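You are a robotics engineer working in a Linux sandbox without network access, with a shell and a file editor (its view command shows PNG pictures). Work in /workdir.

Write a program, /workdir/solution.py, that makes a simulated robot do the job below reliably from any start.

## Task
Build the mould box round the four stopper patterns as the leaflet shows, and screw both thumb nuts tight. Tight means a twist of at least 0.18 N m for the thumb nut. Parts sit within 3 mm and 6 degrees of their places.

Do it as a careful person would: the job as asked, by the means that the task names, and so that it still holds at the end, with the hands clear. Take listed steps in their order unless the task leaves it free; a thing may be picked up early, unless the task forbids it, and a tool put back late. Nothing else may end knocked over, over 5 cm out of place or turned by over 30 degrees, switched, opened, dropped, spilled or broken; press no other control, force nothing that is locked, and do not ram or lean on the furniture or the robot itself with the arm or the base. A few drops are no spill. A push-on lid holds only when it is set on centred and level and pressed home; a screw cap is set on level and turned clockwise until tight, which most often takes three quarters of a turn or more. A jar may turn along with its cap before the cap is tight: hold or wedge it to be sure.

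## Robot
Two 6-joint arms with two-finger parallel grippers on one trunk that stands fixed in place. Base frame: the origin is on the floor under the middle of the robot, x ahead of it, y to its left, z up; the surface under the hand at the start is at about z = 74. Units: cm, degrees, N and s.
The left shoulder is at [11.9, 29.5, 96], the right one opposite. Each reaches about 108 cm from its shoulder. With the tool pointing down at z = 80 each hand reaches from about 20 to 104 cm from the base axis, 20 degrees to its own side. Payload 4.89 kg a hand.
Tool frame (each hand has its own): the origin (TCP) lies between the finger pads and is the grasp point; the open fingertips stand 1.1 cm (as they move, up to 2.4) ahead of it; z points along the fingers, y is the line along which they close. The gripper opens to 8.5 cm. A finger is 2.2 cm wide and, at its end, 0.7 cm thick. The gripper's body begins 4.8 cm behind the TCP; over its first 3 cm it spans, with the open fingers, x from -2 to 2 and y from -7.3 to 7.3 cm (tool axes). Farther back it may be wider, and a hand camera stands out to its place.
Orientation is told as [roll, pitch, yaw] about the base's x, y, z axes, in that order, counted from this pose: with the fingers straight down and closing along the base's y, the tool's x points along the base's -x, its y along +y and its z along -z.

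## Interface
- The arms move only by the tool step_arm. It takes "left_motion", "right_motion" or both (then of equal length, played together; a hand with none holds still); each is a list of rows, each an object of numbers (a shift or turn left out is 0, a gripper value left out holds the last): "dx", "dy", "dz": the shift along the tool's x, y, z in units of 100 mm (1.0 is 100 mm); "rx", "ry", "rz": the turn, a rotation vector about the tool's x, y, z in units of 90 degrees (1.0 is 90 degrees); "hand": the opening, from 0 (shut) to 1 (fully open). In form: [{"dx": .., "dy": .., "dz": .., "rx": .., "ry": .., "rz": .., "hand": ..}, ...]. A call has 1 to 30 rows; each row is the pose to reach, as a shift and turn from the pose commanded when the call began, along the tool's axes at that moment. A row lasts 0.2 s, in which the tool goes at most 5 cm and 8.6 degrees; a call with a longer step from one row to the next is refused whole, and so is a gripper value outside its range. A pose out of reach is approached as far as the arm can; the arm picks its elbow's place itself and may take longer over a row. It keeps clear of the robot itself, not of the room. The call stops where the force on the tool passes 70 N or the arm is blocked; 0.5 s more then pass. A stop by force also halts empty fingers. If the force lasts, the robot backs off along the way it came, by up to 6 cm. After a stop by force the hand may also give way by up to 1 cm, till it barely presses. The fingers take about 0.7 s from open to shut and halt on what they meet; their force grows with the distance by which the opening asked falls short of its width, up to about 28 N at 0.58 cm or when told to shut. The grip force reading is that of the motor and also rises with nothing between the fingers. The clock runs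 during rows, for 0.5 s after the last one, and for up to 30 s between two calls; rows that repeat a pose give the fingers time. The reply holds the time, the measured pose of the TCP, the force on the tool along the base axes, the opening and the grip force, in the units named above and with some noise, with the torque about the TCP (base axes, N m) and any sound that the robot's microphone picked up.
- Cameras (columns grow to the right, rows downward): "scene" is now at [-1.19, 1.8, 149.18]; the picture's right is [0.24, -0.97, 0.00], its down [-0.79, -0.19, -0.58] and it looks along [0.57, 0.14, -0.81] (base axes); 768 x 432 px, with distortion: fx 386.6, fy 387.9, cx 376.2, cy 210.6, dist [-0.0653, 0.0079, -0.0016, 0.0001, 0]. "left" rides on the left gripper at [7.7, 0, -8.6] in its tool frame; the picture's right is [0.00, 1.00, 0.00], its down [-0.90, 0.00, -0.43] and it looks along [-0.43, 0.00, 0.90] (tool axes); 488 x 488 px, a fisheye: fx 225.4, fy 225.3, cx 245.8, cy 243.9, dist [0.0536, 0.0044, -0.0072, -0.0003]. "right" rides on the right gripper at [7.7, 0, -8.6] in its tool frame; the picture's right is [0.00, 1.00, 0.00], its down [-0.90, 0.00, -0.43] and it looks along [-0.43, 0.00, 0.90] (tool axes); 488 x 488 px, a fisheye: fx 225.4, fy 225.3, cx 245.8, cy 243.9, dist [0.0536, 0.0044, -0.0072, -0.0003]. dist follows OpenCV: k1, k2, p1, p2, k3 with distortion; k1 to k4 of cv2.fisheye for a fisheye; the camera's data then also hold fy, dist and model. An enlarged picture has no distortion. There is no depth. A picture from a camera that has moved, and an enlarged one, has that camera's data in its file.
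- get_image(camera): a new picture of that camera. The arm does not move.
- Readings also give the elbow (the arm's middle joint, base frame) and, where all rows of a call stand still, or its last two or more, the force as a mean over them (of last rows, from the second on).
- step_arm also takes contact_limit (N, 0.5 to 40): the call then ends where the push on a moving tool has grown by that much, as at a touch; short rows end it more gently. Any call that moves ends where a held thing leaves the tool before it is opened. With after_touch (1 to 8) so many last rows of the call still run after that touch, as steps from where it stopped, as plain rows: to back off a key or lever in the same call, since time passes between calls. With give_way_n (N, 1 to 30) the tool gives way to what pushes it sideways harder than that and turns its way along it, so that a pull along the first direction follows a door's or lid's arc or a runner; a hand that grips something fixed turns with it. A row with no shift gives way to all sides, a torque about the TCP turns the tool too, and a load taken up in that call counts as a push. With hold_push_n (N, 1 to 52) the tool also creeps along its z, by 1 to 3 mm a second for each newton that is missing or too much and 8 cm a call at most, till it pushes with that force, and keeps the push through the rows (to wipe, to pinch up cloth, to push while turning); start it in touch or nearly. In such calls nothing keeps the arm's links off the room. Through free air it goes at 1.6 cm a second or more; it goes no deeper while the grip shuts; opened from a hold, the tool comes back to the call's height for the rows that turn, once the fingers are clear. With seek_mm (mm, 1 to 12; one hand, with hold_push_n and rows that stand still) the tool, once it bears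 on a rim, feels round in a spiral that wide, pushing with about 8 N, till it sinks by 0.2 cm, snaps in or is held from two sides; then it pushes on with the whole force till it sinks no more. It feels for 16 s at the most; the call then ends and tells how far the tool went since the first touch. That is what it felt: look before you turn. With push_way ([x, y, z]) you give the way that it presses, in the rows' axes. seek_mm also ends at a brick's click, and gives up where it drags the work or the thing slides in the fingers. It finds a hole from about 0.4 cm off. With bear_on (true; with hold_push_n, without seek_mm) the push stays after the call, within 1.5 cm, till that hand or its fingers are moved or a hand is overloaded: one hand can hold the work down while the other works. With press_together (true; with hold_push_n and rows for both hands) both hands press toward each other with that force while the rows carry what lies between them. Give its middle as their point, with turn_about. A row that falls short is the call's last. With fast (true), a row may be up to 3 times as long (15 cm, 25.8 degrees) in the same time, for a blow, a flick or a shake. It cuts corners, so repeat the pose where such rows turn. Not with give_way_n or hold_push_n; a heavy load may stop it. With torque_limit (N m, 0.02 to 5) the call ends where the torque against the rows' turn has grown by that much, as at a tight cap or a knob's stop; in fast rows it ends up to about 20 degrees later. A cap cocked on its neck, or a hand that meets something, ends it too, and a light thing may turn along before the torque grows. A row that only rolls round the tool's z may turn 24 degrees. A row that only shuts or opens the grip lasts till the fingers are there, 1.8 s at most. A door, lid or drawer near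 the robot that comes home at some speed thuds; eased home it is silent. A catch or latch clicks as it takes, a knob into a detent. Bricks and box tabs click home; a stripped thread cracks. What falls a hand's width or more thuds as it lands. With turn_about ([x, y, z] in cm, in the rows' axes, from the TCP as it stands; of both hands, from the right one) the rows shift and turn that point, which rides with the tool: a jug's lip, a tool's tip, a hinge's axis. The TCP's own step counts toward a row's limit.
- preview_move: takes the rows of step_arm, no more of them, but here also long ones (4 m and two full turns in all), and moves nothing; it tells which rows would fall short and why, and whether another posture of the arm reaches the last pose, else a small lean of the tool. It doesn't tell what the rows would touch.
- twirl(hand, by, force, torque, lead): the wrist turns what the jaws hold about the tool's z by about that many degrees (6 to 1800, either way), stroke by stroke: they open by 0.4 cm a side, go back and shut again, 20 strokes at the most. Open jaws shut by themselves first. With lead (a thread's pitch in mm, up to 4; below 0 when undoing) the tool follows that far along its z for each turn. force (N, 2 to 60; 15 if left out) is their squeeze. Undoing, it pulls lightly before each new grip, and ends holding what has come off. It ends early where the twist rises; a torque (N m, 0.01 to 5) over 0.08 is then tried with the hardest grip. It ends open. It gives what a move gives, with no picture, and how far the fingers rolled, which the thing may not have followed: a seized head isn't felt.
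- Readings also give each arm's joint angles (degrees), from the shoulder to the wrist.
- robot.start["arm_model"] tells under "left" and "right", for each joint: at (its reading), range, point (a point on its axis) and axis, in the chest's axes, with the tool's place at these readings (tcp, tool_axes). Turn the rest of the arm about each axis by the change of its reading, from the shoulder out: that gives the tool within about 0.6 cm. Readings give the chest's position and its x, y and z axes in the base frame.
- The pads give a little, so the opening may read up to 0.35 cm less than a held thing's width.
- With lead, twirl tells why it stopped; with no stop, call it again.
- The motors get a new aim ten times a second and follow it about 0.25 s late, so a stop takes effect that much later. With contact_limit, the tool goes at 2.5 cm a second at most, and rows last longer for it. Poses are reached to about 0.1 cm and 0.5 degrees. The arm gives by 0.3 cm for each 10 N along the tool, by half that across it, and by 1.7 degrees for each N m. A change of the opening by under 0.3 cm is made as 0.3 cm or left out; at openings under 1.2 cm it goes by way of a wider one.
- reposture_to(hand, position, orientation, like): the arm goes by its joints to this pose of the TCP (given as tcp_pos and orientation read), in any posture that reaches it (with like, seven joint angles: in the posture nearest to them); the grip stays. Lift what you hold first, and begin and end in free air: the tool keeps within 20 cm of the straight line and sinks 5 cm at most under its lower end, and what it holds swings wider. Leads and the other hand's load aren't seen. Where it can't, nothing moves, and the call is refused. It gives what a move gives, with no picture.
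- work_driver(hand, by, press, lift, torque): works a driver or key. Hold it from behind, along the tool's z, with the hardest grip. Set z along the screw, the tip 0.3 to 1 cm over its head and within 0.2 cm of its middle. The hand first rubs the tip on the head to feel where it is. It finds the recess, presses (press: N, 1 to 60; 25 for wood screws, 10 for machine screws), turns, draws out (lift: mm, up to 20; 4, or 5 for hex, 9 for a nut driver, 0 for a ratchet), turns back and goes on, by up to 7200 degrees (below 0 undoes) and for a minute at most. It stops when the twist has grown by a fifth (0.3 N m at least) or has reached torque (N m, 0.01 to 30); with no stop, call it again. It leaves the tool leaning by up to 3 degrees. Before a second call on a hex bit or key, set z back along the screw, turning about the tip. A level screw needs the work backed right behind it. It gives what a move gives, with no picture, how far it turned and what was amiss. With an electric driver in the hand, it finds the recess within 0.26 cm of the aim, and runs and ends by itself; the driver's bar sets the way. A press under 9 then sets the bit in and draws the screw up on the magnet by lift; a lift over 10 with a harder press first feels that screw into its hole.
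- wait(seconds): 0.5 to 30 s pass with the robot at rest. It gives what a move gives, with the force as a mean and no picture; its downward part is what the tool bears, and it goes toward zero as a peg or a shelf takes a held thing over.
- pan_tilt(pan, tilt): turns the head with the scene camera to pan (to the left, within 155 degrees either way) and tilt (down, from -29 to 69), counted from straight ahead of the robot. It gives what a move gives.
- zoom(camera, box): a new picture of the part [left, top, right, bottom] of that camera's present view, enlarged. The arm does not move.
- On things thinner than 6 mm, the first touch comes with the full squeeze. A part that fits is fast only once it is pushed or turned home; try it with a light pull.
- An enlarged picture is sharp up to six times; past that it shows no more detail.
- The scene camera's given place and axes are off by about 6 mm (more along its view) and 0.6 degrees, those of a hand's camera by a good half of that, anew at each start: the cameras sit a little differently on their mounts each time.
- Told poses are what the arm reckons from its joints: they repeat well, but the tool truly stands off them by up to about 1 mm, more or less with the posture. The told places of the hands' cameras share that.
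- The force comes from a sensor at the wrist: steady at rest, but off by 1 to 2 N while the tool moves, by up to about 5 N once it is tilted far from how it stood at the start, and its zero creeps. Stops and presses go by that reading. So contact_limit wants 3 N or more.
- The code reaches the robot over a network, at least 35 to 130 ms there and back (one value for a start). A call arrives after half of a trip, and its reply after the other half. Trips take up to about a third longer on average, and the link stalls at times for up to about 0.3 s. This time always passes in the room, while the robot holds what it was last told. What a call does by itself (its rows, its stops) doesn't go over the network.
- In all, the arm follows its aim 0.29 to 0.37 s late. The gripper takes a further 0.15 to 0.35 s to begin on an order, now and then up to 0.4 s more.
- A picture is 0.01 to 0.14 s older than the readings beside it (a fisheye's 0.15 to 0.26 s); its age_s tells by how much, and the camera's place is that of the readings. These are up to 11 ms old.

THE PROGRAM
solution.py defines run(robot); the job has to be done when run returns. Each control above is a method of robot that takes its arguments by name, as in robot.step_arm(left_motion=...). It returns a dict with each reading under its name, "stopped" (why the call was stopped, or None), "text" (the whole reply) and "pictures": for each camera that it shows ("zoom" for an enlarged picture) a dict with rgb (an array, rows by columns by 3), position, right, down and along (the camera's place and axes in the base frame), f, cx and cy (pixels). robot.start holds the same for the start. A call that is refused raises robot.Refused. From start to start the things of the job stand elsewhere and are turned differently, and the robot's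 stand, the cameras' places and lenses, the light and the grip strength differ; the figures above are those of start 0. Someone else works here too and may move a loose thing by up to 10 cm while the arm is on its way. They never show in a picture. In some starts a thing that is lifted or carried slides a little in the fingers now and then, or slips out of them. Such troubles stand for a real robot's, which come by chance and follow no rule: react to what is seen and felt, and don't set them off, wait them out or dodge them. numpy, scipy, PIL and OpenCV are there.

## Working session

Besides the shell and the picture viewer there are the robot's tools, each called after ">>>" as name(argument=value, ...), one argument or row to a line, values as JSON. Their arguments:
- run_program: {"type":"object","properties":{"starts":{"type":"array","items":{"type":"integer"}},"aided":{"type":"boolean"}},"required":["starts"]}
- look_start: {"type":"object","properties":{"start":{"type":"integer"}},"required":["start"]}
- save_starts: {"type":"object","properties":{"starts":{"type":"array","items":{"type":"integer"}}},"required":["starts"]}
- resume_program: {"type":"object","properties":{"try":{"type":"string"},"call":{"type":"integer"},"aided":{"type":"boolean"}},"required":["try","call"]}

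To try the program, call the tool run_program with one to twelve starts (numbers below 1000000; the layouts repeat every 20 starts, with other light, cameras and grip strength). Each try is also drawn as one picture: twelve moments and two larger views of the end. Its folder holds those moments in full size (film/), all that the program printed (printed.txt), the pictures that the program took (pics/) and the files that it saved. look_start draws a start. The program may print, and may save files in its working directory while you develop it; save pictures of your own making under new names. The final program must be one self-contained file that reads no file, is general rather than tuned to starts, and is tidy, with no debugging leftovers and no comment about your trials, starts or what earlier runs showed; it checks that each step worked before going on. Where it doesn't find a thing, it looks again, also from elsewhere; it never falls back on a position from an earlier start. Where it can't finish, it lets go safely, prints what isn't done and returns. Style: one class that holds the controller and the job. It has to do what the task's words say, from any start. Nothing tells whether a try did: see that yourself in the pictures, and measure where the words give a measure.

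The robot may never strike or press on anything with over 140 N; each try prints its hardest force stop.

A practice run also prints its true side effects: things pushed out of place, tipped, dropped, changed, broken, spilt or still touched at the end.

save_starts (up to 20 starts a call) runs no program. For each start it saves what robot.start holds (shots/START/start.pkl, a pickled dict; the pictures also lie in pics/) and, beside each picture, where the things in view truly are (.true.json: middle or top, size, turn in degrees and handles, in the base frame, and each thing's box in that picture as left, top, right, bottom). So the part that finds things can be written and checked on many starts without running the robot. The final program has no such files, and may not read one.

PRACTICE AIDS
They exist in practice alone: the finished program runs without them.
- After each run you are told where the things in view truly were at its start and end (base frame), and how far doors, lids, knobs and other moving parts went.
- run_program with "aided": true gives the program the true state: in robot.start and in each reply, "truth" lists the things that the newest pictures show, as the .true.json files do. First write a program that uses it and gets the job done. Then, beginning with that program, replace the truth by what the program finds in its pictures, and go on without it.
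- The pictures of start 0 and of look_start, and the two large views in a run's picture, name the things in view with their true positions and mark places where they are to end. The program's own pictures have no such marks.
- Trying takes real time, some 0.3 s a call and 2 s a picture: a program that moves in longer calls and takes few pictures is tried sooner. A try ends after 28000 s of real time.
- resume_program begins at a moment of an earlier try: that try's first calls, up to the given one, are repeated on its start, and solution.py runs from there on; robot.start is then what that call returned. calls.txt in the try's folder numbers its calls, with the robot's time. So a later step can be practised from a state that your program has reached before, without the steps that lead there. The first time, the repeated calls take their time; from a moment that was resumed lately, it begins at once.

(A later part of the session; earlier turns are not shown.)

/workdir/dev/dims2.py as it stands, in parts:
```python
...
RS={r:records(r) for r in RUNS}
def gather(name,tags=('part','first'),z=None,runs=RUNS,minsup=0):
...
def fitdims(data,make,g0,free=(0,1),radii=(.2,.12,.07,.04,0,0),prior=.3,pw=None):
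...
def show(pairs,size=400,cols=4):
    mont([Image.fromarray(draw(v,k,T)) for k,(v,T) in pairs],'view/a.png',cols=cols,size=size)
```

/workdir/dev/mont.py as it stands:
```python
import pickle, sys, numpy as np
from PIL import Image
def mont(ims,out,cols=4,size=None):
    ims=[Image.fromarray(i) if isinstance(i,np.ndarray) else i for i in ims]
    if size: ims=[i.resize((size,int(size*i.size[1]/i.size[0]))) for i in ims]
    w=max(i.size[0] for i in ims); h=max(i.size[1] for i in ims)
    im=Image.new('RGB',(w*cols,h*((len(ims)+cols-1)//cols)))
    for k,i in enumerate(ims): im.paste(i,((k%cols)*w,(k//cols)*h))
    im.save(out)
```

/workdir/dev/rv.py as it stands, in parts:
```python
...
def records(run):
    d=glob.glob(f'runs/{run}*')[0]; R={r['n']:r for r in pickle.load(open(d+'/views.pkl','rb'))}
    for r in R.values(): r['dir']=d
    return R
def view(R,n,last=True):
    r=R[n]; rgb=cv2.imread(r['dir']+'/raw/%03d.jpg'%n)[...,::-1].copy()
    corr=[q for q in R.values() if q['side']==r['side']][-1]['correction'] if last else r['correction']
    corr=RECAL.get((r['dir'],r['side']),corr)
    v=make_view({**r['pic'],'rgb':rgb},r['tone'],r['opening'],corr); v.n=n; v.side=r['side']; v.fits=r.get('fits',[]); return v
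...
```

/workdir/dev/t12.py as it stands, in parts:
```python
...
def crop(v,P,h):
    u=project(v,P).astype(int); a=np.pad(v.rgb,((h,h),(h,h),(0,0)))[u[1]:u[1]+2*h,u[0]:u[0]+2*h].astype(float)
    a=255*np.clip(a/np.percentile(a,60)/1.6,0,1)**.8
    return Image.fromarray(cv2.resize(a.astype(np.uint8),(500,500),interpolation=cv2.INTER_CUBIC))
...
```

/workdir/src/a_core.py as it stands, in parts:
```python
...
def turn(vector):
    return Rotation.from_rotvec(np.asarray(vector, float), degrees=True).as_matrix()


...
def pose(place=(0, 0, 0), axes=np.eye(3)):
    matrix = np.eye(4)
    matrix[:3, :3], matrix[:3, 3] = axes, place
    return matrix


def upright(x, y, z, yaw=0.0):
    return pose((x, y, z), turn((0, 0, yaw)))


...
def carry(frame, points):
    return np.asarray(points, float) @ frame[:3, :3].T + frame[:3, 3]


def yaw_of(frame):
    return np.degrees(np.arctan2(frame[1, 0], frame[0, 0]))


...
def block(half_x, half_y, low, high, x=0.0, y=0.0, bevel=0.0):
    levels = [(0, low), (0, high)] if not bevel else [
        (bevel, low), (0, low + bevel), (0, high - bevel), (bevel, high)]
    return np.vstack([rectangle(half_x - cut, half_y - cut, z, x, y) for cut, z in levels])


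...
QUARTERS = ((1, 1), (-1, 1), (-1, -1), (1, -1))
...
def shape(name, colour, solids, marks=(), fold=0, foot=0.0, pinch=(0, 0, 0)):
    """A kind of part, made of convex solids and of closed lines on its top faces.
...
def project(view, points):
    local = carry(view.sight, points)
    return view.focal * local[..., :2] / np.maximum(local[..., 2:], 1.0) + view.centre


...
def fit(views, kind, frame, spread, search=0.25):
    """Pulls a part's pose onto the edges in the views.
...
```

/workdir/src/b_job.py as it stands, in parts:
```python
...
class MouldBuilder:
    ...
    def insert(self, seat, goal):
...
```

View /workdir/runs/011_start8/film.png

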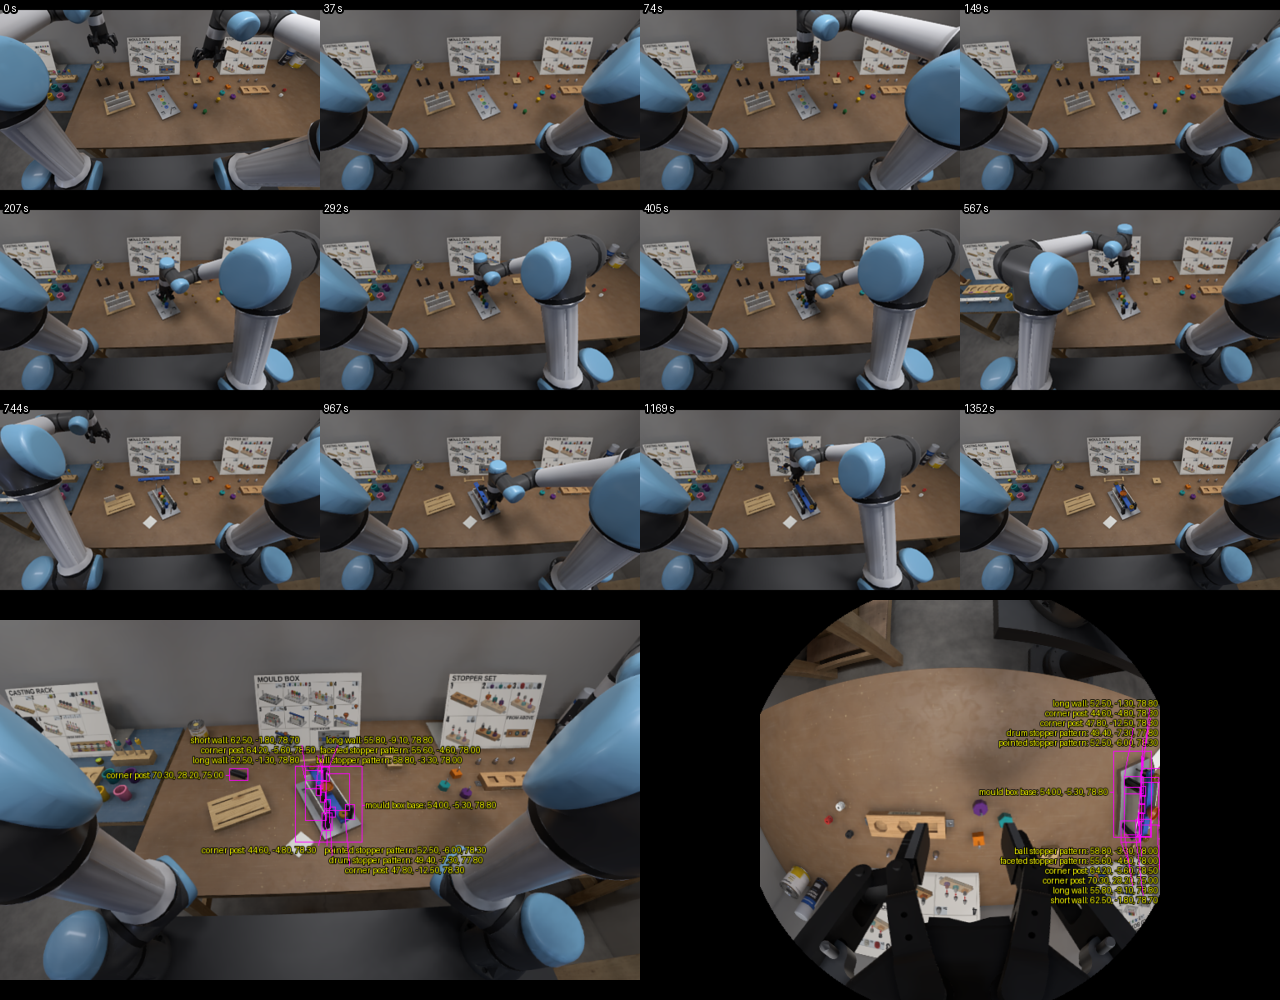

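```bash
cd /workdir; for r in runs/011*; do echo $r; grep -E '=====|touch:|sought|pressed|turned|twirled|SLIDE|TROUBLE' $r/log.txt | cut -c1-70 | tr '\n' ' ' | sed 's/===== /\n/g' | cut -c1-200; echo; done
```

```text
runs/011_start11

drum pattern [-5.1,0.] touch: left 0.04 of 1.05 pressed: left 0.02 off [-0.02,-0.01,-0.02] 
pointed pattern [-1.7,0.] touch: left 0.06 of 1.05 pressed: left 0.05 off [-0.05,-0.02,-0.05] 
faceted pattern [1.7,0.] touch: left 1.03 of 1.05    . 150 l t267 n5 {'hold_push_n': 10, 'seek_mm': 3} [69.2,12.68,80.09 sought: left 0.03 pressed: left 0.02 off [0.11,-0.03,-0.02] 
ball pattern [5.1,0.] SLIDE [0.06,-0.03,-0.04,-0.47,-0.09,0.01] touch: left 0.04 of 1.05 pressed: left 0.03 off [0.03,-0.01,-0.03] 
locating dome [3.4,2.72] touch: left 0.02 of 0.70 pressed: left -0.19 off [-0.08,0.02,0.19] 
locating dome [-3.4,2.72] SLIDE [0.13,-0.,-0.17,0.13,-4.94,-0.] touch: left 0.57 of 0.70    . 217 r t391 n5 {'hold_push_n': 10, 'seek_mm': 3} [65.56,7.99,78.42 sought: left -0.24 pressed: left -0.33 o
locating dome [-3.4,-2.72] touch: left 0.04 of 0.70 pressed: left -0.21 off [-0.03,0.02,0.21] 
locating dome [3.4,-2.72] SLIDE [0.03,-0.,-0.12,-2.01,-3.07,-0.] touch: left 0.03 of 0.70 pressed: left -0.27 off [0.02,-0.,0.27] 
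corner post [8.5,4.2] touch: left 0.74 of 1.00    . 284 l t530 n5 {'hold_push_n': 10, 'seek_mm': 3} [65.73,19.95,81.5 sought: left -0.13 pressed: left -0.15 off [-0.,-0.15,0.15] 
corner post [-8.5,4.2] touch: left 0.82 of 1.00    . 306 l t582 n5 {'hold_push_n': 10, 'seek_mm': 3} [63.59,3.1,81.48] sought: left -0.20 pressed: left -0.20 off [0.06,-0.08,0.2] 
corner post [-8.5,-4.2] touch: left 0.75 of 1.00    . 328 l t635 n5 {'hold_push_n': 10, 'seek_mm': 3} [71.71,1.97,81.44 sought: left -0.13 pressed: left -0.20 off [0.12,-0.16,0.21] 
corner post [8.5,-4.2] touch: left 0.01 of 1.00 pressed: left 0.01 off [0.01,-0.,-0.01] 
long wall [0.,-4.2] touch: left 2.53 of 5.95 pressed: left 2.51 off [0.01,0.08,-2.51] TROUBLE RuntimeError('the long wall did not go home') SLIDE [0.46,-0.,-0.26,-0.18,-8.76,0.03] 
long wall [0.,4.2] touch: left 1.59 of 5.95 pressed: left 1.57 off [0.05,0.07,-1.57] TROUBLE RuntimeError('the long wall did not go home') 
short wall [-8.5,0.] touch: left 6.02 of 5.95    . 429 l t818 n5 {'hold_push_n': 10, 'seek_mm': 3} [68.,2.51,87.81]  sought: left 5.07 pressed: left 4.23 off [-0.07,-0.16,-4.22] TROUBLE RuntimeError('
short wall [8.5,0.] TROUBLE LookupError('the short wall is not where it was') touch: left 6.00 of 5.95    . 511 l t953 n5 {'hold_push_n': 10, 'seek_mm': 3} [70.25,19.72,85.8 sought: left 3.04 pressed:
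clamp bar [0.,0.] touch: left 1.71 of 1.95    . 536 l t996 n5 {'hold_push_n': 10, 'seek_mm': 3} [68.96,10.93,82.6 sought: left -1.15 pressed: left -1.17 off [0.1,-0.14,1.17] 
thumb nut [-11.2,0.] touch: left 1.02 of 1.05 turned: left 0.76 twirled: left 0.57 twirled: left 0.28 twirled: left 0.16 twirled: left 0.06 
thumb nut [11.2,0.] touch: left 0.78 of 1.05 turned: left 0.75 twirled: left 0.50 twirled: left 0.40 twirled: left 0.33 
funnel [0.,0.] touch: left -0.86 of 1.30 pressed: left -1.32 off [-0.08,0.07,1.32] 

runs/011_start3

drum pattern [-5.1,0.] TROUBLE LookupError('the fingers missed the drum pattern') touch: left 0.03 of 1.05 pressed: left 0.02 off [-0.03,-0.01,-0.02] 
pointed pattern [-1.7,0.] touch: left 0.13 of 1.05 pressed: left 0.11 off [0.04,0.08,-0.11] 
faceted pattern [1.7,0.] SLIDE [0.01,-0.05,-0.2,-1.03,0.74,0.02] touch: left 0.00 of 1.05 pressed: left -0.06 off [0.04,0.08,0.06] 
ball pattern [5.1,0.] touch: left 0.05 of 1.05 pressed: left 0.04 off [-0.06,-0.02,-0.04] 
locating dome [3.4,2.72] SLIDE [0.03,0.02,-0.12,1.16,-2.56,0.] touch: left 0.72 of 0.70    . 255 l t425 n5 {'hold_push_n': 10, 'seek_mm': 3} [56.43,14.18,78.6 sought: left -0.01 pressed: left -0.39 of
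locating dome [-3.4,2.72] SLIDE [0.04,0.1,-0.05,2.,-0.41,0.] touch: left -0.00 of 0.70 pressed: left -0.32 off [-0.03,-0.02,0.32] 
locating dome [-3.4,-2.72] touch: left 0.05 of 0.70 pressed: left -0.23 off [-0.04,-0.02,0.23] 
locating dome [3.4,-2.72] touch: left 0.04 of 0.70 pressed: left -0.21 off [-0.07,0.,0.21] 
corner post [8.5,4.2] touch: left 0.06 of 1.00 pressed: left 0.05 off [-0.03,-0.07,-0.05] 
corner post [-8.5,4.2] touch: left 1.05 of 1.00    . 365 l t610 n5 {'hold_push_n': 10, 'seek_mm': 3} [55.29,2.21,81.69 sought: left 0.05 pressed: left 0.04 off [0.54,-0.06,-0.03] 
corner post [-8.5,-4.2] touch: left 0.05 of 1.00 pressed: left 0.02 off [-0.02,-0.02,-0.02] 
corner post [8.5,-4.2] touch: left 0.82 of 1.00    . 409 l t689 n5 {'hold_push_n': 10, 'seek_mm': 3} [63.63,19.05,81.5 sought: left -0.06 pressed: left -0.10 off [-0.08,-0.17,0.1] 
long wall [0.,-4.2] touch: left 5.72 of 5.95    . 432 l t732 n5 {'hold_push_n': 10, 'seek_mm': 3} [63.72,10.64,84.5 sought: left 2.53 pressed: left 2.52 off [-0.09,0.12,-2.52] TROUBLE RuntimeError('th
long wall [0.,4.2] touch: left 0.02 of 5.95 pressed: left 0.01 off [0.08,0.06,-0.01] 
short wall [-8.5,0.] SLIDE [-0.13,0.05,-0.03,0.53,1.77,0.15] touch: left 0.24 of 5.95 pressed: left 0.11 off [-0.12,-0.01,-0.1] 
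short wall [8.5,0.] SLIDE [-0.09,0.09,-0.03,1.01,1.2,0.19] touch: left 0.13 of 5.95 pressed: left 0.10 off [-0.01,-0.05,-0.1] 
clamp bar [0.,0.] touch: left -0.07 of 1.95 pressed: left -0.08 off [-0.06,0.05,0.08] 
thumb nut [-11.2,0.] touch: left 0.74 of 1.05 turned: left 0.66 twirled: left 0.47 twirled: left 0.19 twirled: left -0.10 twirled: left -0.27 
thumb nut [11.2,0.] TROUBLE LookupError('the thumb nut slipped out of the fingers') 
funnel [0.,0.] TROUBLE RuntimeError('the funnel met something over its seat') 

runs/011_start7

ball pattern [-5.1,0.] touch: left 0.02 of 1.05 pressed: left -0.00 off [-0.01,-0.03,0.] 
faceted pattern [-1.7,0.] SLIDE [-0.03,-0.01,0.06,-0.16,0.01,-0.01] touch: left 0.10 of 1.05 pressed: left 0.10 off [0.03,-0.02,-0.1] 
pointed pattern [1.7,0.] touch: left 0.01 of 1.05 pressed: left -0.02 off [-0.03,-0.06,0.02] 
drum pattern [5.1,0.] touch: left 0.05 of 1.05 pressed: left 0.04 off [-0.02,0.02,-0.04] 
locating dome [3.4,2.72] touch: left 0.07 of 0.70 pressed: left 0.03 off [-0.05,-0.01,-0.03] 
locating dome [-3.4,2.72] touch: left 0.03 of 0.70 pressed: left -0.12 off [-0.07,-0.01,0.12] 
locating dome [-3.4,-2.72] touch: left 0.01 of 0.70 pressed: left -0.19 off [-0.06,-0.03,0.19] 
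locating dome [3.4,-2.72] touch: left 0.07 of 0.70 pressed: left -0.17 off [-0.03,0.01,0.17] 
corner post [8.5,4.2] touch: left 1.02 of 1.00    . 284 l t509 n5 {'hold_push_n': 10, 'seek_mm': 3} [48.1,14.07,81.65 sought: left 0.02 pressed: left 0.01 off [0.39,-0.06,-0.01] 
corner post [-8.5,4.2] touch: left 1.03 of 1.00    . 306 l t548 n5 {'hold_push_n': 10, 'seek_mm': 3} [47.79,-3.07,81.6 sought: left 0.00 pressed: left -0.01 off [0.45,-0.16,0.01] 
corner post [-8.5,-4.2] touch: left 0.04 of 1.00 pressed: left 0.03 off [-0.01,-0.05,-0.03] 
corner post [8.5,-4.2] touch: left 0.06 of 1.00 pressed: left 0.06 off [0.,0.01,-0.06] 
long wall [0.,-4.2] touch: left 0.03 of 5.95 pressed: left 0.02 off [-0.,0.03,-0.02] 
long wall [0.,4.2] touch: left 0.03 of 5.95 pressed: left 0.03 off [0.02,0.07,-0.03] 
short wall [-8.5,0.] touch: left 0.02 of 5.95 pressed: left 0.01 off [0.01,-0.12,-0.01] 
short wall [8.5,0.] SLIDE [-0.23,-0.06,-0.23,-0.43,4.18,0.06] touch: left 3.60 of 5.95 pressed: left 2.91 off [-0.27,-0.04,-2.9] TROUBLE RuntimeError('the short wall did not go home') SLIDE [0.43,-0.0
clamp bar [0.,0.] touch: left 1.75 of 1.95    . 471 l t843 n5 {'hold_push_n': 10, 'seek_mm': 3} [52.29,5.31,82.96 sought: left -0.88 pressed: left -0.89 off [-0.11,0.13,0.89] 
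thumb nut [-11.2,0.] touch: left 1.00 of 1.05 turned: left 0.77 twirled: left 0.60 twirled: left 0.38 twirled: left 0.19 twirled: left 0.10 
thumb nut [11.2,0.] SLIDE [-0.02,0.01,0.22,0.21,-1.56,0.] TROUBLE RuntimeError('the thumb nut met something over its seat') 
funnel [0.,0.] TROUBLE RuntimeError('the funnel met something over its seat') 

runs/011_start8

drum pattern [-5.1,0.] touch: left 0.03 of 1.05 pressed: left 0.02 off [-0.08,-0.,-0.02] 
pointed pattern [-1.7,0.] touch: left 0.06 of 1.05 pressed: left 0.05 off [-0.03,-0.04,-0.05] 
faceted pattern [1.7,0.] touch: left 0.05 of 1.05 pressed: left 0.04 off [-0.04,0.04,-0.04] 
ball pattern [5.1,0.] touch: left 0.03 of 1.05 pressed: left 0.02 off [0.01,0.01,-0.02] 
locating dome [3.4,2.72] touch: left 0.02 of 0.70 pressed: left 0.01 off [-0.03,0.01,-0.01] 
locating dome [-3.4,2.72] SLIDE [-0.04,-0.,0.07,-1.88,2.29,-0.] touch: left 0.13 of 0.70 pressed: left 0.08 off [-0.02,0.02,-0.08] 
locating dome [-3.4,-2.72] touch: left 0.06 of 0.70 pressed: left 0.06 off [-0.01,-0.02,-0.06] 
locating dome [3.4,-2.72] touch: left 0.06 of 0.70 pressed: left 0.05 off [-0.05,0.03,-0.05] 
corner post [8.5,4.2] TROUBLE LookupError('the corner post slipped out of the fingers') 
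corner post [-8.5,4.2] touch: left 1.14 of 1.00    . 295 l t503 n5 {'hold_push_n': 10, 'seek_mm': 3} [44.81,-4.94,81.6 sought: left 0.15 pressed: left 0.14 off [0.42,-0.02,-0.14] 
corner post [-8.5,-4.2] touch: left 0.80 of 1.00    . 317 l t542 n5 {'hold_push_n': 10, 'seek_mm': 3} [48.02,-12.62,81. sought: left -0.01 pressed: left -0.02 off [-0.01,-0.12,0.02] 
corner post [8.5,-4.2] touch: left 0.85 of 1.00    . 339 l t581 n5 {'hold_push_n': 10, 'seek_mm': 3} [63.65,-5.89,81.7 sought: left 0.07 pressed: left 0.06 off [0.,-0.11,-0.06] 
long wall [0.,-4.2] touch: left 0.02 of 5.95 pressed: left 0.02 off [-0.,-0.08,-0.02] 
long wall [0.,4.2] touch: left 0.04 of 5.95 pressed: left 0.03 off [-0.03,-0.05,-0.03] 
short wall [-8.5,0.] touch: left 6.04 of 5.95    . 407 l t706 n5 {'hold_push_n': 10, 'seek_mm': 3} [46.59,-8.58,88.6 sought: left 5.96 pressed: left 5.86 off [0.14,0.16,-5.86] TROUBLE RuntimeError('th
short wall [8.5,0.] TROUBLE LookupError('the short wall is not where it was') touch: left 0.03 of 5.95 pressed: left 0.03 off [-0.05,-0.03,-0.03] 
clamp bar [0.,0.] touch: left 1.74 of 1.95    . 513 r t871 n5 {'hold_push_n': 10, 'seek_mm': 3} [54.28,-5.28,82.9 sought: left -0.84 pressed: left -0.86 off [-0.14,0.01,0.86] 
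thumb nut [-11.2,0.] touch: left 0.69 of 1.05 turned: left 0.66 twirled: left 0.43 twirled: left 0.34 twirled: left 0.35 
thumb nut [11.2,0.] touch: left 0.66 of 1.05 turned: left 0.60 twirled: left 0.38 twirled: left 0.06 twirled: left -0.16 
funnel [0.,0.] touch: left -0.32 of 1.30 pressed: left -0.48 off [-0.06,0.03,0.48] 
```

```bash
cd /workdir; for f in $(grep -l "slipped out" runs/*/log.txt); do echo $f; grep -B5 "slipped out" $f | grep -v '^  fit' | grep -v Traceback | cut -c1-260; done; grep -h "hand_call\|left the tool\|leaves" runs/*/log.txt | head -3 | cut -c1-300
```

```text
runs/009_start0/log.txt
   . 145 l t220 n2 {'contact_limit': 6} [35.05,-18.15,78.39] [0.,-0.1,-73.8] F [0.,0.,-0.1] M [-0.01,0.01,-0.01] w 4.03 0.00  
   . 146 l t221 n1  [35.06,-18.16,78.41] [0.,-0.1,-73.8] F [0.3,0.1,0.3] M [-0.04,0.04,0.] w 2.60 27.50  
   . 148 l t223 n6 {'contact_limit': 20} [35.04,-18.2,81.32] [0.,-0.1,-73.8] F [-0.5,0.4,-0.8] M [-0.05,-0.06,-0.03] w 2.60 27.80  
   . 149 l t225 n17  [39.02,-9.52,89.99] [-0.2,-0.2,-64.9] F [-0.6,-0.4,-0.3] M [0.07,-0.08,0.] w 0.00 20.00 STOP stopped in row 6 (left hand): the held thing left the tool; the commanded pose is now the measured one  heard=thud
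TROUBLE LookupError('the faceted pattern slipped out of the fingers')
--
  File "solution.py", line 833, in travel
    stopped = self.follow(path, opening, rest=3)
  File "solution.py", line 789, in follow
    stopped = self.step(shifts, opening, **options)
  File "solution.py", line 779, in step
    raise LookupError(f"the {kind.name} slipped out of the fingers")
LookupError: the faceted pattern slipped out of the fingers
runs/010_start2/log.txt
   . 93 r t161 n1  [70.58,-32.25,78.24] [-0.1,0.1,-0.2] e [0.02,-0.01,0.05] F [0.6,-0.8,0.6] M [0.1,0.08,0.01] w 2.64 29.20  
   . 95 r t163 n6 {'contact_limit': 20} [70.57,-32.25,81.15] [-0.1,0.1,-0.2] e [0.,-0.01,-0.06] F [0.5,-0.2,0.7] M [0.03,0.08,0.] w 2.64 28.90  
   . 96 r t165 n17  [68.92,-23.93,89.75] [-0.2,-0.1,-1.9] e [5.3,-28.17,-0.49] F [0.4,-0.8,0.8] M [0.13,0.04,0.] w 0.00 18.10 STOP stopped in row 6 (right hand): the held thing left the tool;   heard=thud
TROUBLE LookupError('the drum pattern slipped out of the fingers')
runs/011_start3/log.txt
   . 565 l t1205 n1  [62.9,-10.6,76.71] [0.2,-0.1,-30.1] e [0.01,-0.,-0.01] F [-1.5,-2.5,-0.3] M [0.33,-0.2,0.04] w 2.75 24.20  
   . 567 l t1207 n6 {'contact_limit': 20} [62.88,-10.59,79.69] [0.2,-0.1,-30.1] e [-0.01,0.01,-0.03] F [-1.4,-2.,-2.3] M [0.27,-0.2,0.01] w 2.75 24.00  
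   . 568 l t1208 n16  [62.61,-7.67,91.06] [0.1,0.,-27.3] e [3.02,-29.91,2.39] F [-1.3,-2.4,-0.6] M [0.36,-0.19,0.] w 0.00 19.80 STOP stopped in row 4 (left hand): the held thing left the tool;  
TROUBLE LookupError('the thumb nut slipped out of the fingers')
runs/011_start8/log.txt
   . 269 l t462 n5 {'contact_limit': 6} [69.31,25.91,80.88] [0.3,0.,-25.2] e [0.01,0.03,-0.02] F [0.4,-0.3,0.3] M [0.04,0.05,0.03] w 3.40 0.00  
   . 270 l t463 n1  [69.31,25.91,80.88] [0.3,0.,-25.2] e [0.01,0.02,-0.02] F [0.5,-0.2,0.5] M [0.01,0.07,0.03] w 2.00 40.80  
   . 272 l t465 n6 {'contact_limit': 20} [69.25,25.95,83.89] [0.3,0.,-25.2] e [-0.06,0.05,-0.] F [0.2,-0.5,0.3] M [0.06,0.04,-0.01] w 0.00 33.00 STOP stopped in row 6 (left hand): the held thing left the tool;  
TROUBLE LookupError('the corner post slipped out of the fingers')
   . 149 l t225 n17  [39.02,-9.52,89.99] [-0.2,-0.2,-64.9] F [-0.6,-0.4,-0.3] M [0.07,-0.08,0.] w 0.00 20.00 STOP stopped in row 6 (left hand): the held thing left the tool; the commanded pose is now the measured one  heard=thud
   . 96 r t165 n17  [68.92,-23.93,89.75] [-0.2,-0.1,-1.9] e [5.3,-28.17,-0.49] F [0.4,-0.8,0.8] M [0.13,0.04,0.] w 0.00 18.10 STOP stopped in row 6 (right hand): the held thing left the tool;   heard=thud
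   . 568 l t1208 n16  [62.61,-7.67,91.06] [0.1,0.,-27.3] e [3.02,-29.91,2.39] F [-1.3,-2.4,-0.6] M [0.36,-0.19,0.] w 0.00 19.80 STOP stopped in row 4 (left hand): the held thing left the tool;  
```

```bash
cd /workdir; grep -A8 "slipped out" runs/011_start8/log.txt | cut -c1-150 | head -12; python - <<'E'
import sys; sys.path.insert(0,'dev')
from rv import *
from PIL import Image
R=records('011_start8')
ims=[]
for n,r in R.items():
    if 272<r['call']<281 or n in (100,101,102):
        v=view(R,n); p=project(v,np.array([70.3,28.2,75.0]))
        print(n,r['call'],p,v.focal)
        if r['call']<281:
            im=Image.fromarray((255*(v.rgb/255.)**.45).astype(np.uint8)).crop((p[0]-90,p[1]-90,p[0]+90,p[1]+90)); ims.append(im)
mont(ims,'view/a.png',cols=3,size=450)
E
```

```text
TROUBLE LookupError('the corner post slipped out of the fingers')
   . 273 l t467 n7  [69.24,25.93,99.95] [0.3,0.1,-25.2] e [-0.01,-0.02,-0.05] F [0.3,0.2,-0.5] M [-0.02,0.04,-0.01] w 8.48 0.10  
   . 275 l t469 n5  [69.27,33.92,99.97] [0.3,0.1,-25.2] e [0.02,-0.03,-0.03] F [0.7,-0.5,0.2] M [0.07,0.08,0.01] w 8.48 0.00  
   . 277 l t471 n6  [69.25,17.91,100.06] [0.3,0.1,-25.2] e [0.,-0.04,0.06] F [0.3,-0.1,-0.1] M [0.,0.05,0.01] w 8.48 0.00  
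===== corner post [-8.5,4.2]
plan corner post left [69.6,17.25,74.] angle 0 lean 0 room 4.83 cost 0.38 direct True
   . 279 l t473 n8  [69.63,17.27,87.9] [0.,-0.1,-14.8] e [0.03,0.02,0.] F [0.1,-0.2,0.3] M [0.02,0.01,0.01] w 3.40 0.10  
  fit part #102 corner post [69.59,17.12,74.] yaw -10.60 d [0.02,-0.13,0.] [0.,-0.,4.4] q 0.78 sup 0.95
   . 281 l t476 n6 {'contact_limit': 6} [69.62,17.17,81.9] [0.,0.1,-10.6] e [0.03,0.05,-0.] F [0.4,-0.2,0.2] M [0.03,0.05,0.01] w 3.40 0.00  
99 274 [288.21 267.01] 553.0
100 276 [311.2  262.55] 581.1
101 278 [255.75 286.73] 504.6
102 280 [618.31 139.57] 744.6
```

View /workdir/view/a.png

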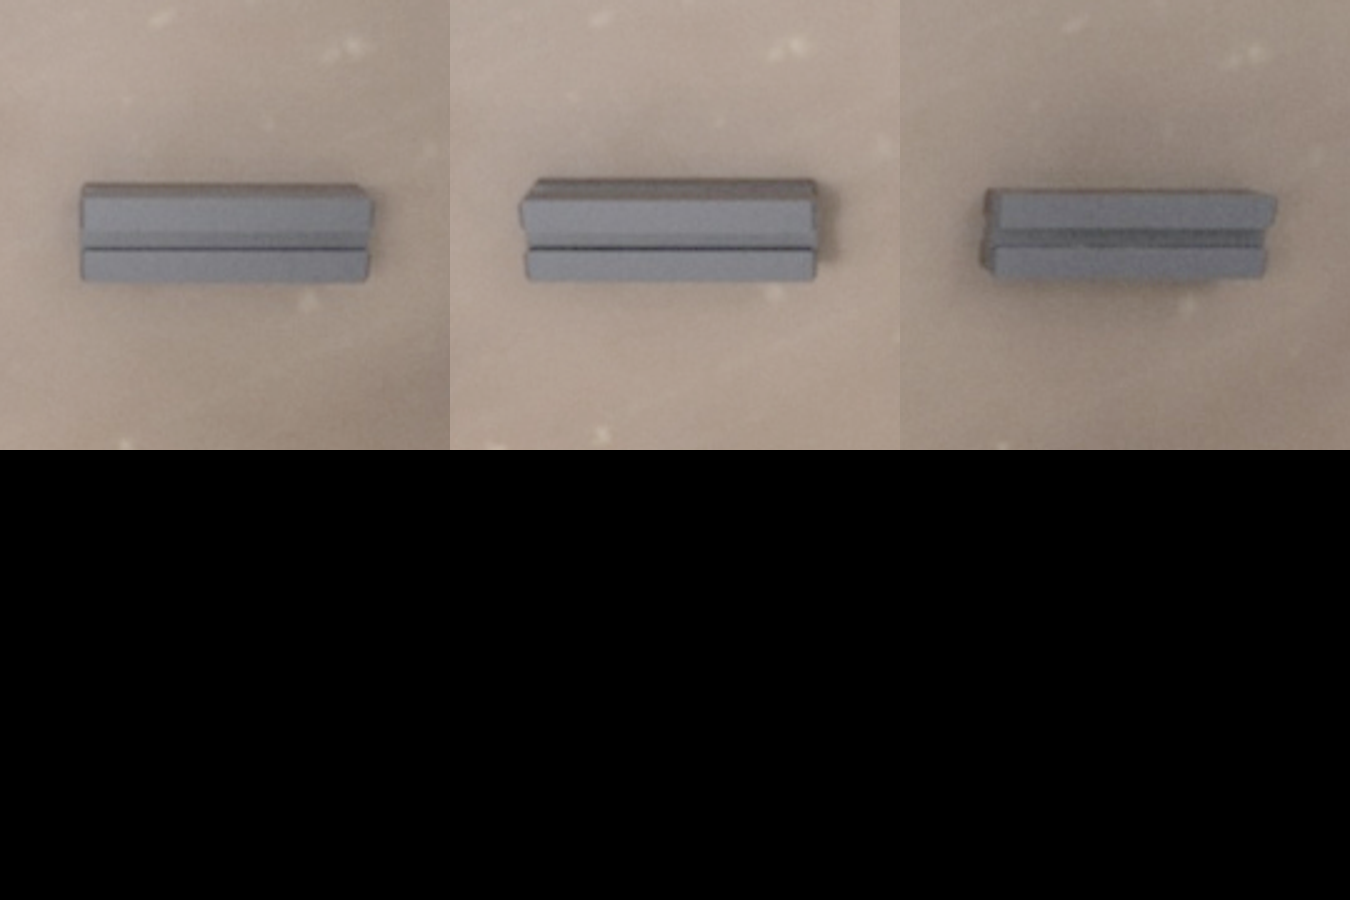

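```bash
cd /workdir; cat dev/t14.py; cat dev/dims2.py | head -50
```

```text
from rv import *
from PIL import Image
IN=(0.3,0.2,0.3,5,5,0.5); ims=[]
for run in sys.argv[1:]:
    R=records(run); print('==',run); line=''
    for r in R.values():
        f=r.get('fits',[])
        if not f or f[0]['tag']!='held': continue
        k=KINDS[f[0]['kind']]; v=view(R,r['n'])
        first=R[r['n']-1].get('fits',[{}])[0].get('tag')=='part'
        if first:
            T=f[0]['after']; T=upright(*T[:2,3],74+k.foot,yaw_of(T))
            T,s=fit([v],k,T,(.2,.2,.003,.5,.1,.5),search=.3); G0=inverse(v.tool)@T
            if line: print(line)
            line='%-9s #%d y%.2f s%.2f'%(k.name[:9],r['n'],G0[1,3],s)
        T,s=fit([v],k,v.tool@G0,IN,search=.3); G=inverse(v.tool)@T; d=step_of(inverse(G0)@G)
        line+=' |%5.2f%6.2f%6.2f%5.1f%5.1f s%.2f'%(*d[:5],s)
    print(line)
from rv import *
from scipy.spatial import cKDTree
from PIL import Image
RUNS=['011_start3','011_start7','011_start8','011_start11']
RS={r:records(r) for r in RUNS}
def gather(name,tags=('part','first'),z=None,runs=RUNS,minsup=0):
    out=[]
    for run in runs:
        R=RS[run]
        for r in R.values():
            f=r.get('fits',[])
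            if not f or f[0]['kind']!=name: continue
            tag=f[0]['tag']
            if tag=='held' and R[r['n']-1].get('fits',[{}])[0].get('tag')=='part': tag='first'
            if tag in tags:
                v=view(R,r['n']); T=f[0]['after'].copy()
                v.free=np.unpackbits(f[0]['free'])[:488*488].reshape(488,488).astype(np.float32)
                if z is not None:
                    m=carry(T,(0,0,1)); T=upright(*T[:2,3],z,yaw_of(T))
                v.tag=tag; out.append([v,T])
    return out
def fitdims(data,make,g0,free=(0,1),radii=(.2,.12,.07,.04,0,0),prior=.3,pw=None):
    g=np.array(g0,float); F=len(free)
    for rad in radii:
        kind=make(g); A=[];b=[];w=[]
        ks=[make(g+.02*np.eye(len(g))[k]) for k in range(len(g))]
        for i,(v,T) in enumerate(data):
            d=carry(v.sight,T[:3,3])[2]; r=max(2.5,rad*v.focal/d)
            p,n,e,ww=find_edges(v,kind,T,r)
            if len(p)<5: continue
            base=project(v,carry(T,p)); J=np.zeros((len(p),len(g)+F*len(data)))
            for k,k2 in enumerate(ks):
                p2,n2,o2=trace(v,k2,T,spacing=.5); u2=project(v,carry(T,p2))
                dd,j=cKDTree(np.c_[u2,n2*6]).query(np.c_[base,n*6]); J[:,k]=((u2[j]-base)*n).sum(1)/.02*(dd<4)
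            for m,k in enumerate(free):
                J[:,len(g)+F*i+m]=((project(v,carry(T@nudge(.01*np.eye(6)[k]),p))-base)*n).sum(1)/.01
            sc=1/max(1,r/3)
            A.append(J*sc); b.append(((e-base)*n).sum(1)*sc); w.append(ww)
        A=np.vstack(A); b=np.concatenate(b); w=np.concatenate(w); x=np.zeros(A.shape[1])
        P=np.r_[np.full(len(g),1/np.array(prior)**2)*4,np.tile([.3 if pw is None else pw[m] for m in range(F)],len(data))]; x0=np.r_[np.array(g0)-g,np.zeros(F*len(data))]
        for _ in range(8):
            W=w/(1+((A@x-b)/.7)**2); x=np.linalg.solve(A.T@(A*W[:,None])+np.diag(P),A.T@(W*b)+P*x0)
        g=g+x[:len(g)]
        for i,dt in enumerate(data):
            s=np.zeros(6); s[list(free)]=x[len(g)+F*i:][:F]; dt[1]=dt[1]@nudge(s)
    print(make(g).name,len(data),'views; inliers %.2f'%(np.abs(A@x-b)[w>0]<1).mean(),np.round(g,3).tolist())
    return make(g)
def show(pairs,size=400,cols=4):
    mont([Image.fromarray(draw(v,k,T)) for k,(v,T) in pairs],'view/a.png',cols=cols,size=size)
```

```bash
cd /workdir; cat > dev/t15.py <<'E'
from dims2 import *
def make(g):
    half,bev,h,slot,core=g
    c=(half+slot)/2; w=(half-slot)/2
    return shape("corner post","black",pinch=(2.0,5.7,1.2),fold=90,solids=[block(core,core,7-h,h,bevel=.05)]+[block(w,w,7-h,h,c*i,c*j,bevel=bev) for i,j in QUARTERS])
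data=gather('corner post',z=74.0)
R=RS['011_start8']
vs=[view(R,n) for n in (99,100,101)]
k=make([1,.12,6.98,.25,.53])
best=max((fit(vs,k,upright(70.3,28.2,75,y)@pose(axes=turn((90,0,0)))@pose((0,0,-3.5)),(.5,.05,.5,1,10,1),search=.6) for y in range(-40,0,5)),key=lambda r:r[1])
print(best[1],carry(best[0],(0,0,3.5)),yaw_of(best[0]))
k=fitdims(data+[[v,best[0].copy()] for v in vs],make,[1,.12,6.98,.25,.53],free=(0,1,5))
k2=fitdims([[v,best[0].copy()] for v in vs],make,[1,.12,6.98,.25,.53],free=(0,2,4))
show([(k,d) for d in data[:3]]+[(k,[vs[0],best[0]])],size=480)
E
python dev/t15.py
```

```text
0.9875518672199171 [70.4  28.07 74.98] -25.401235991600466
corner post 35 views; inliers 0.89 [0.997, 0.155, 7.015, 0.247, 0.494]
corner post 3 views; inliers 0.97 [0.997, 0.129, 6.985, 0.223, 0.495]
```

View /workdir/view/a.png

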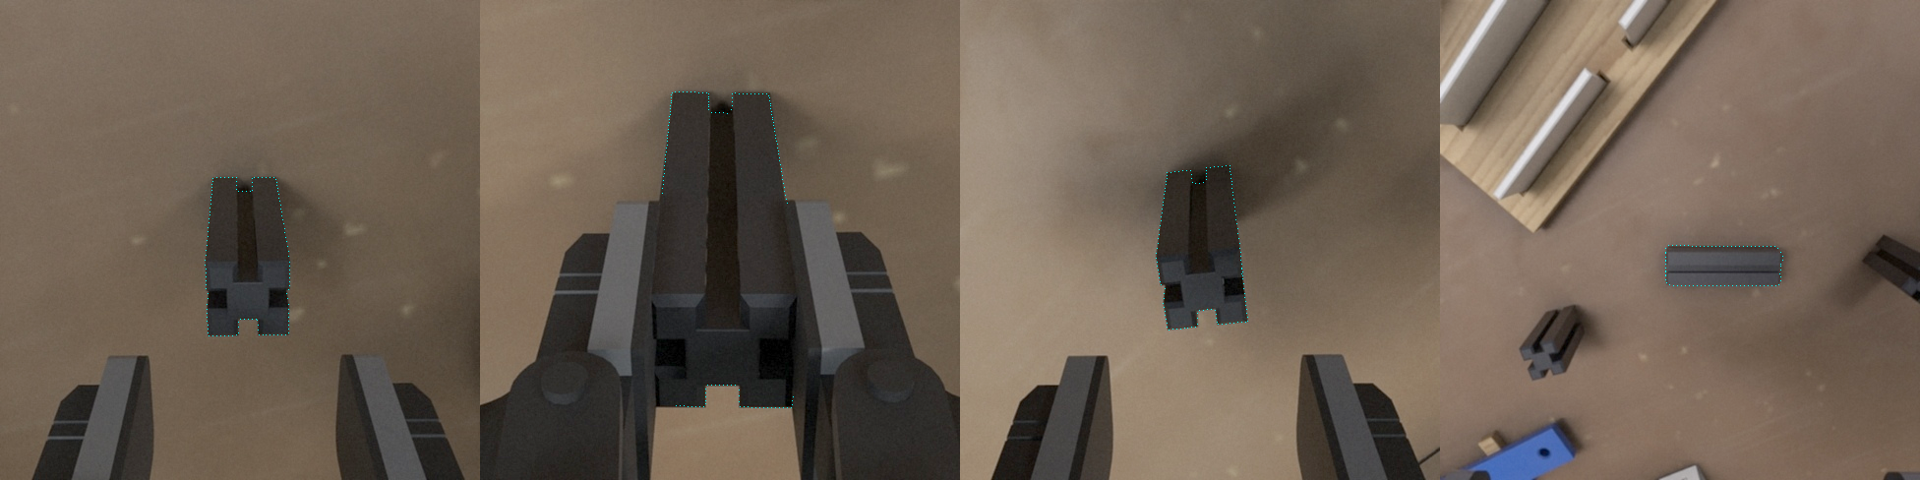

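```bash
cd /workdir; grep -h "twirl" runs/011_start11/log.txt | grep -v twirled | sed -E 's/left_tcp_pos.*//; s/right_tcp_pos.*//' | cut -c1-420; grep -h 'fit seated' runs/011*/log.txt | awk '{k=$4" "$5; s[k]=s[k]" "$NF} END{for(k in s)print k,s[k]}'
```

```text
   . 560 r t1104 n0 twirl [67.46,-0.11,85.9] [0.3,-0.5,-126.5] e [0.,0.,0.] F [-0.2,0.4,0.8] M [-0.09,-0.03,0.03] w 4.15 0.10  time: 1103.6 | 
   . 561 r t1168 n0 twirl [67.48,-0.09,85.61] [-0.5,-0.5,-125.9] e [0.,0.,0.] F [0.2,-0.6,0.2] M [0.02,0.,0.02] w 4.15 0.10  time: 1168.2 | 
   . 562 r t1233 n0 twirl [67.42,-0.11,85.49] [-0.6,-0.2,-125.6] e [0.,0.,0.] F [0.2,-0.2,0.2] M [-0.02,-0.01,0.03] w 4.15 0.10  time: 1233.0 | 
   . 563 r t1296 n0 twirl [67.39,-0.09,85.39] [-0.3,0.9,-67.6] e [0.,0.,0.] F [0.1,-0.3,0.7] M [-0.01,-0.02,0.04] w 4.15 0.00 STOP the twist at the wrist rose to the torque asked for time: 1296.4 | 
   . 585 l t1403 n0 twirl [70.38,22.17,85.87] [-0.2,0.2,-156.9] e [0.,0.,0.] F [-0.1,0.8,-0.1] M [-0.16,0.03,0.04] w 4.15 0.10  time: 1402.7 | 
   . 586 l t1466 n0 twirl [70.39,22.21,85.77] [0.,0.7,-156.3] e [0.,0.,0.] F [0.1,0.8,-0.6] M [-0.17,0.06,0.02] w 4.15 0.10  time: 1466.4 | 
   . 587 l t1512 n0 twirl [70.29,22.2,85.7] [0.6,-0.4,-33.5] e [0.,0.,0.] F [0.2,1.,-0.8] M [-0.21,0.07,0.02] w 4.15 0.20 STOP the twist at the wrist rose to the torque asked for time: 1511.8 | 
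long wall  0.98 0.99 0.93 0.88 0.83
drum pattern  0.98 0.98 0.99 0.92
funnel [54.14,-5.23,80.34]  0.78
pointed pattern  0.90 0.93 0.91 0.90
short wall  0.94 0.93 0.90 0.95
faceted pattern  0.98 1.00 0.98 0.98
clamp bar  1.00 1.00 1.00 0.96
corner post  0.96 0.94 0.94 0.93 0.95 0.63 0.90 0.94 0.94 0.58 0.92 0.96 0.94 0.91 0.94
funnel [68.97,11.06,81.18]  0.48
locating dome  0.94 0.40 1.00 1.00 0.65 0.95 1.00 1.00 0.95 0.79 0.98 0.97 0.97 0.98 0.98 0.98
ball pattern  0.93 0.90 0.97 0.91
thumb nut  0.97 0.92 0.62 0.65 0.97 0.90
```

```bash
cd /workdir; grep -h "twirl" runs/011_start11/log.txt | grep -v twirled | sed -n '1p;4p' | sed -E 's/.*head pan//' | cut -c1-420;  grep -h "twirl" runs/011_start11/log.txt | grep -v twirled | sed -n '1p' | grep -oE '\| [a-z_ ]+:' | tr '\n' ' '; grep twirl runs/011_start11/calls.txt | head -3; grep -h seek_mm runs/011_start7/log.txt | head -2 | sed -E 's/time:.*head pan//' | cut -c100-520
```

```text
, tilt: [5.3, 49.1] | fingers rolled: 930.0 | strokes: 6
, tilt: [5.3, 49.1] | fingers rolled: 688.0 | strokes: 6 | stopped: the twist at the wrist rose to the torque asked for
| left_tcp_pos: | left_orientation: | left_ft_force: | left_mean force: | left_moment: | left_gripper_width: | left_gripper_force: | left_joint angles: | left_elbow: | right_tcp_pos: | right_orientation: | right_ft_force: | right_mean force: | right_moment: | right_gripper_width: | right_gripper_force: | right_joint angles: | right_elbow: | chest position: | chest axes: | fingers rolled: | strokes: 560 1103.6 s twirl
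561 1168.2 s twirl
562 1233.0 s twirl
.09,-1.] F [0.1,0.4,0.] M [-0.07,0.04,0.02] w 2.00 31.60 STOP stopped in row 5 (left hand): it sank and bears again, or is held from two sides;  , tilt: [5.2, 49.4] | stopped in row 5 (left hand): it sank and bears again, or is held from two sides; the commanded pose is now the measured one
.13,-1.03] F [0.4,0.4,1.8] M [-0.05,0.05,0.01] w 2.00 31.60 STOP stopped in row 5 (left hand): it sank and bears again, or is held from two sides;  , tilt: [5.2, 49.4] | stopped in row 5 (left hand): it sank and bears again, or is held from two sides; the commanded pose is now the measured one
```

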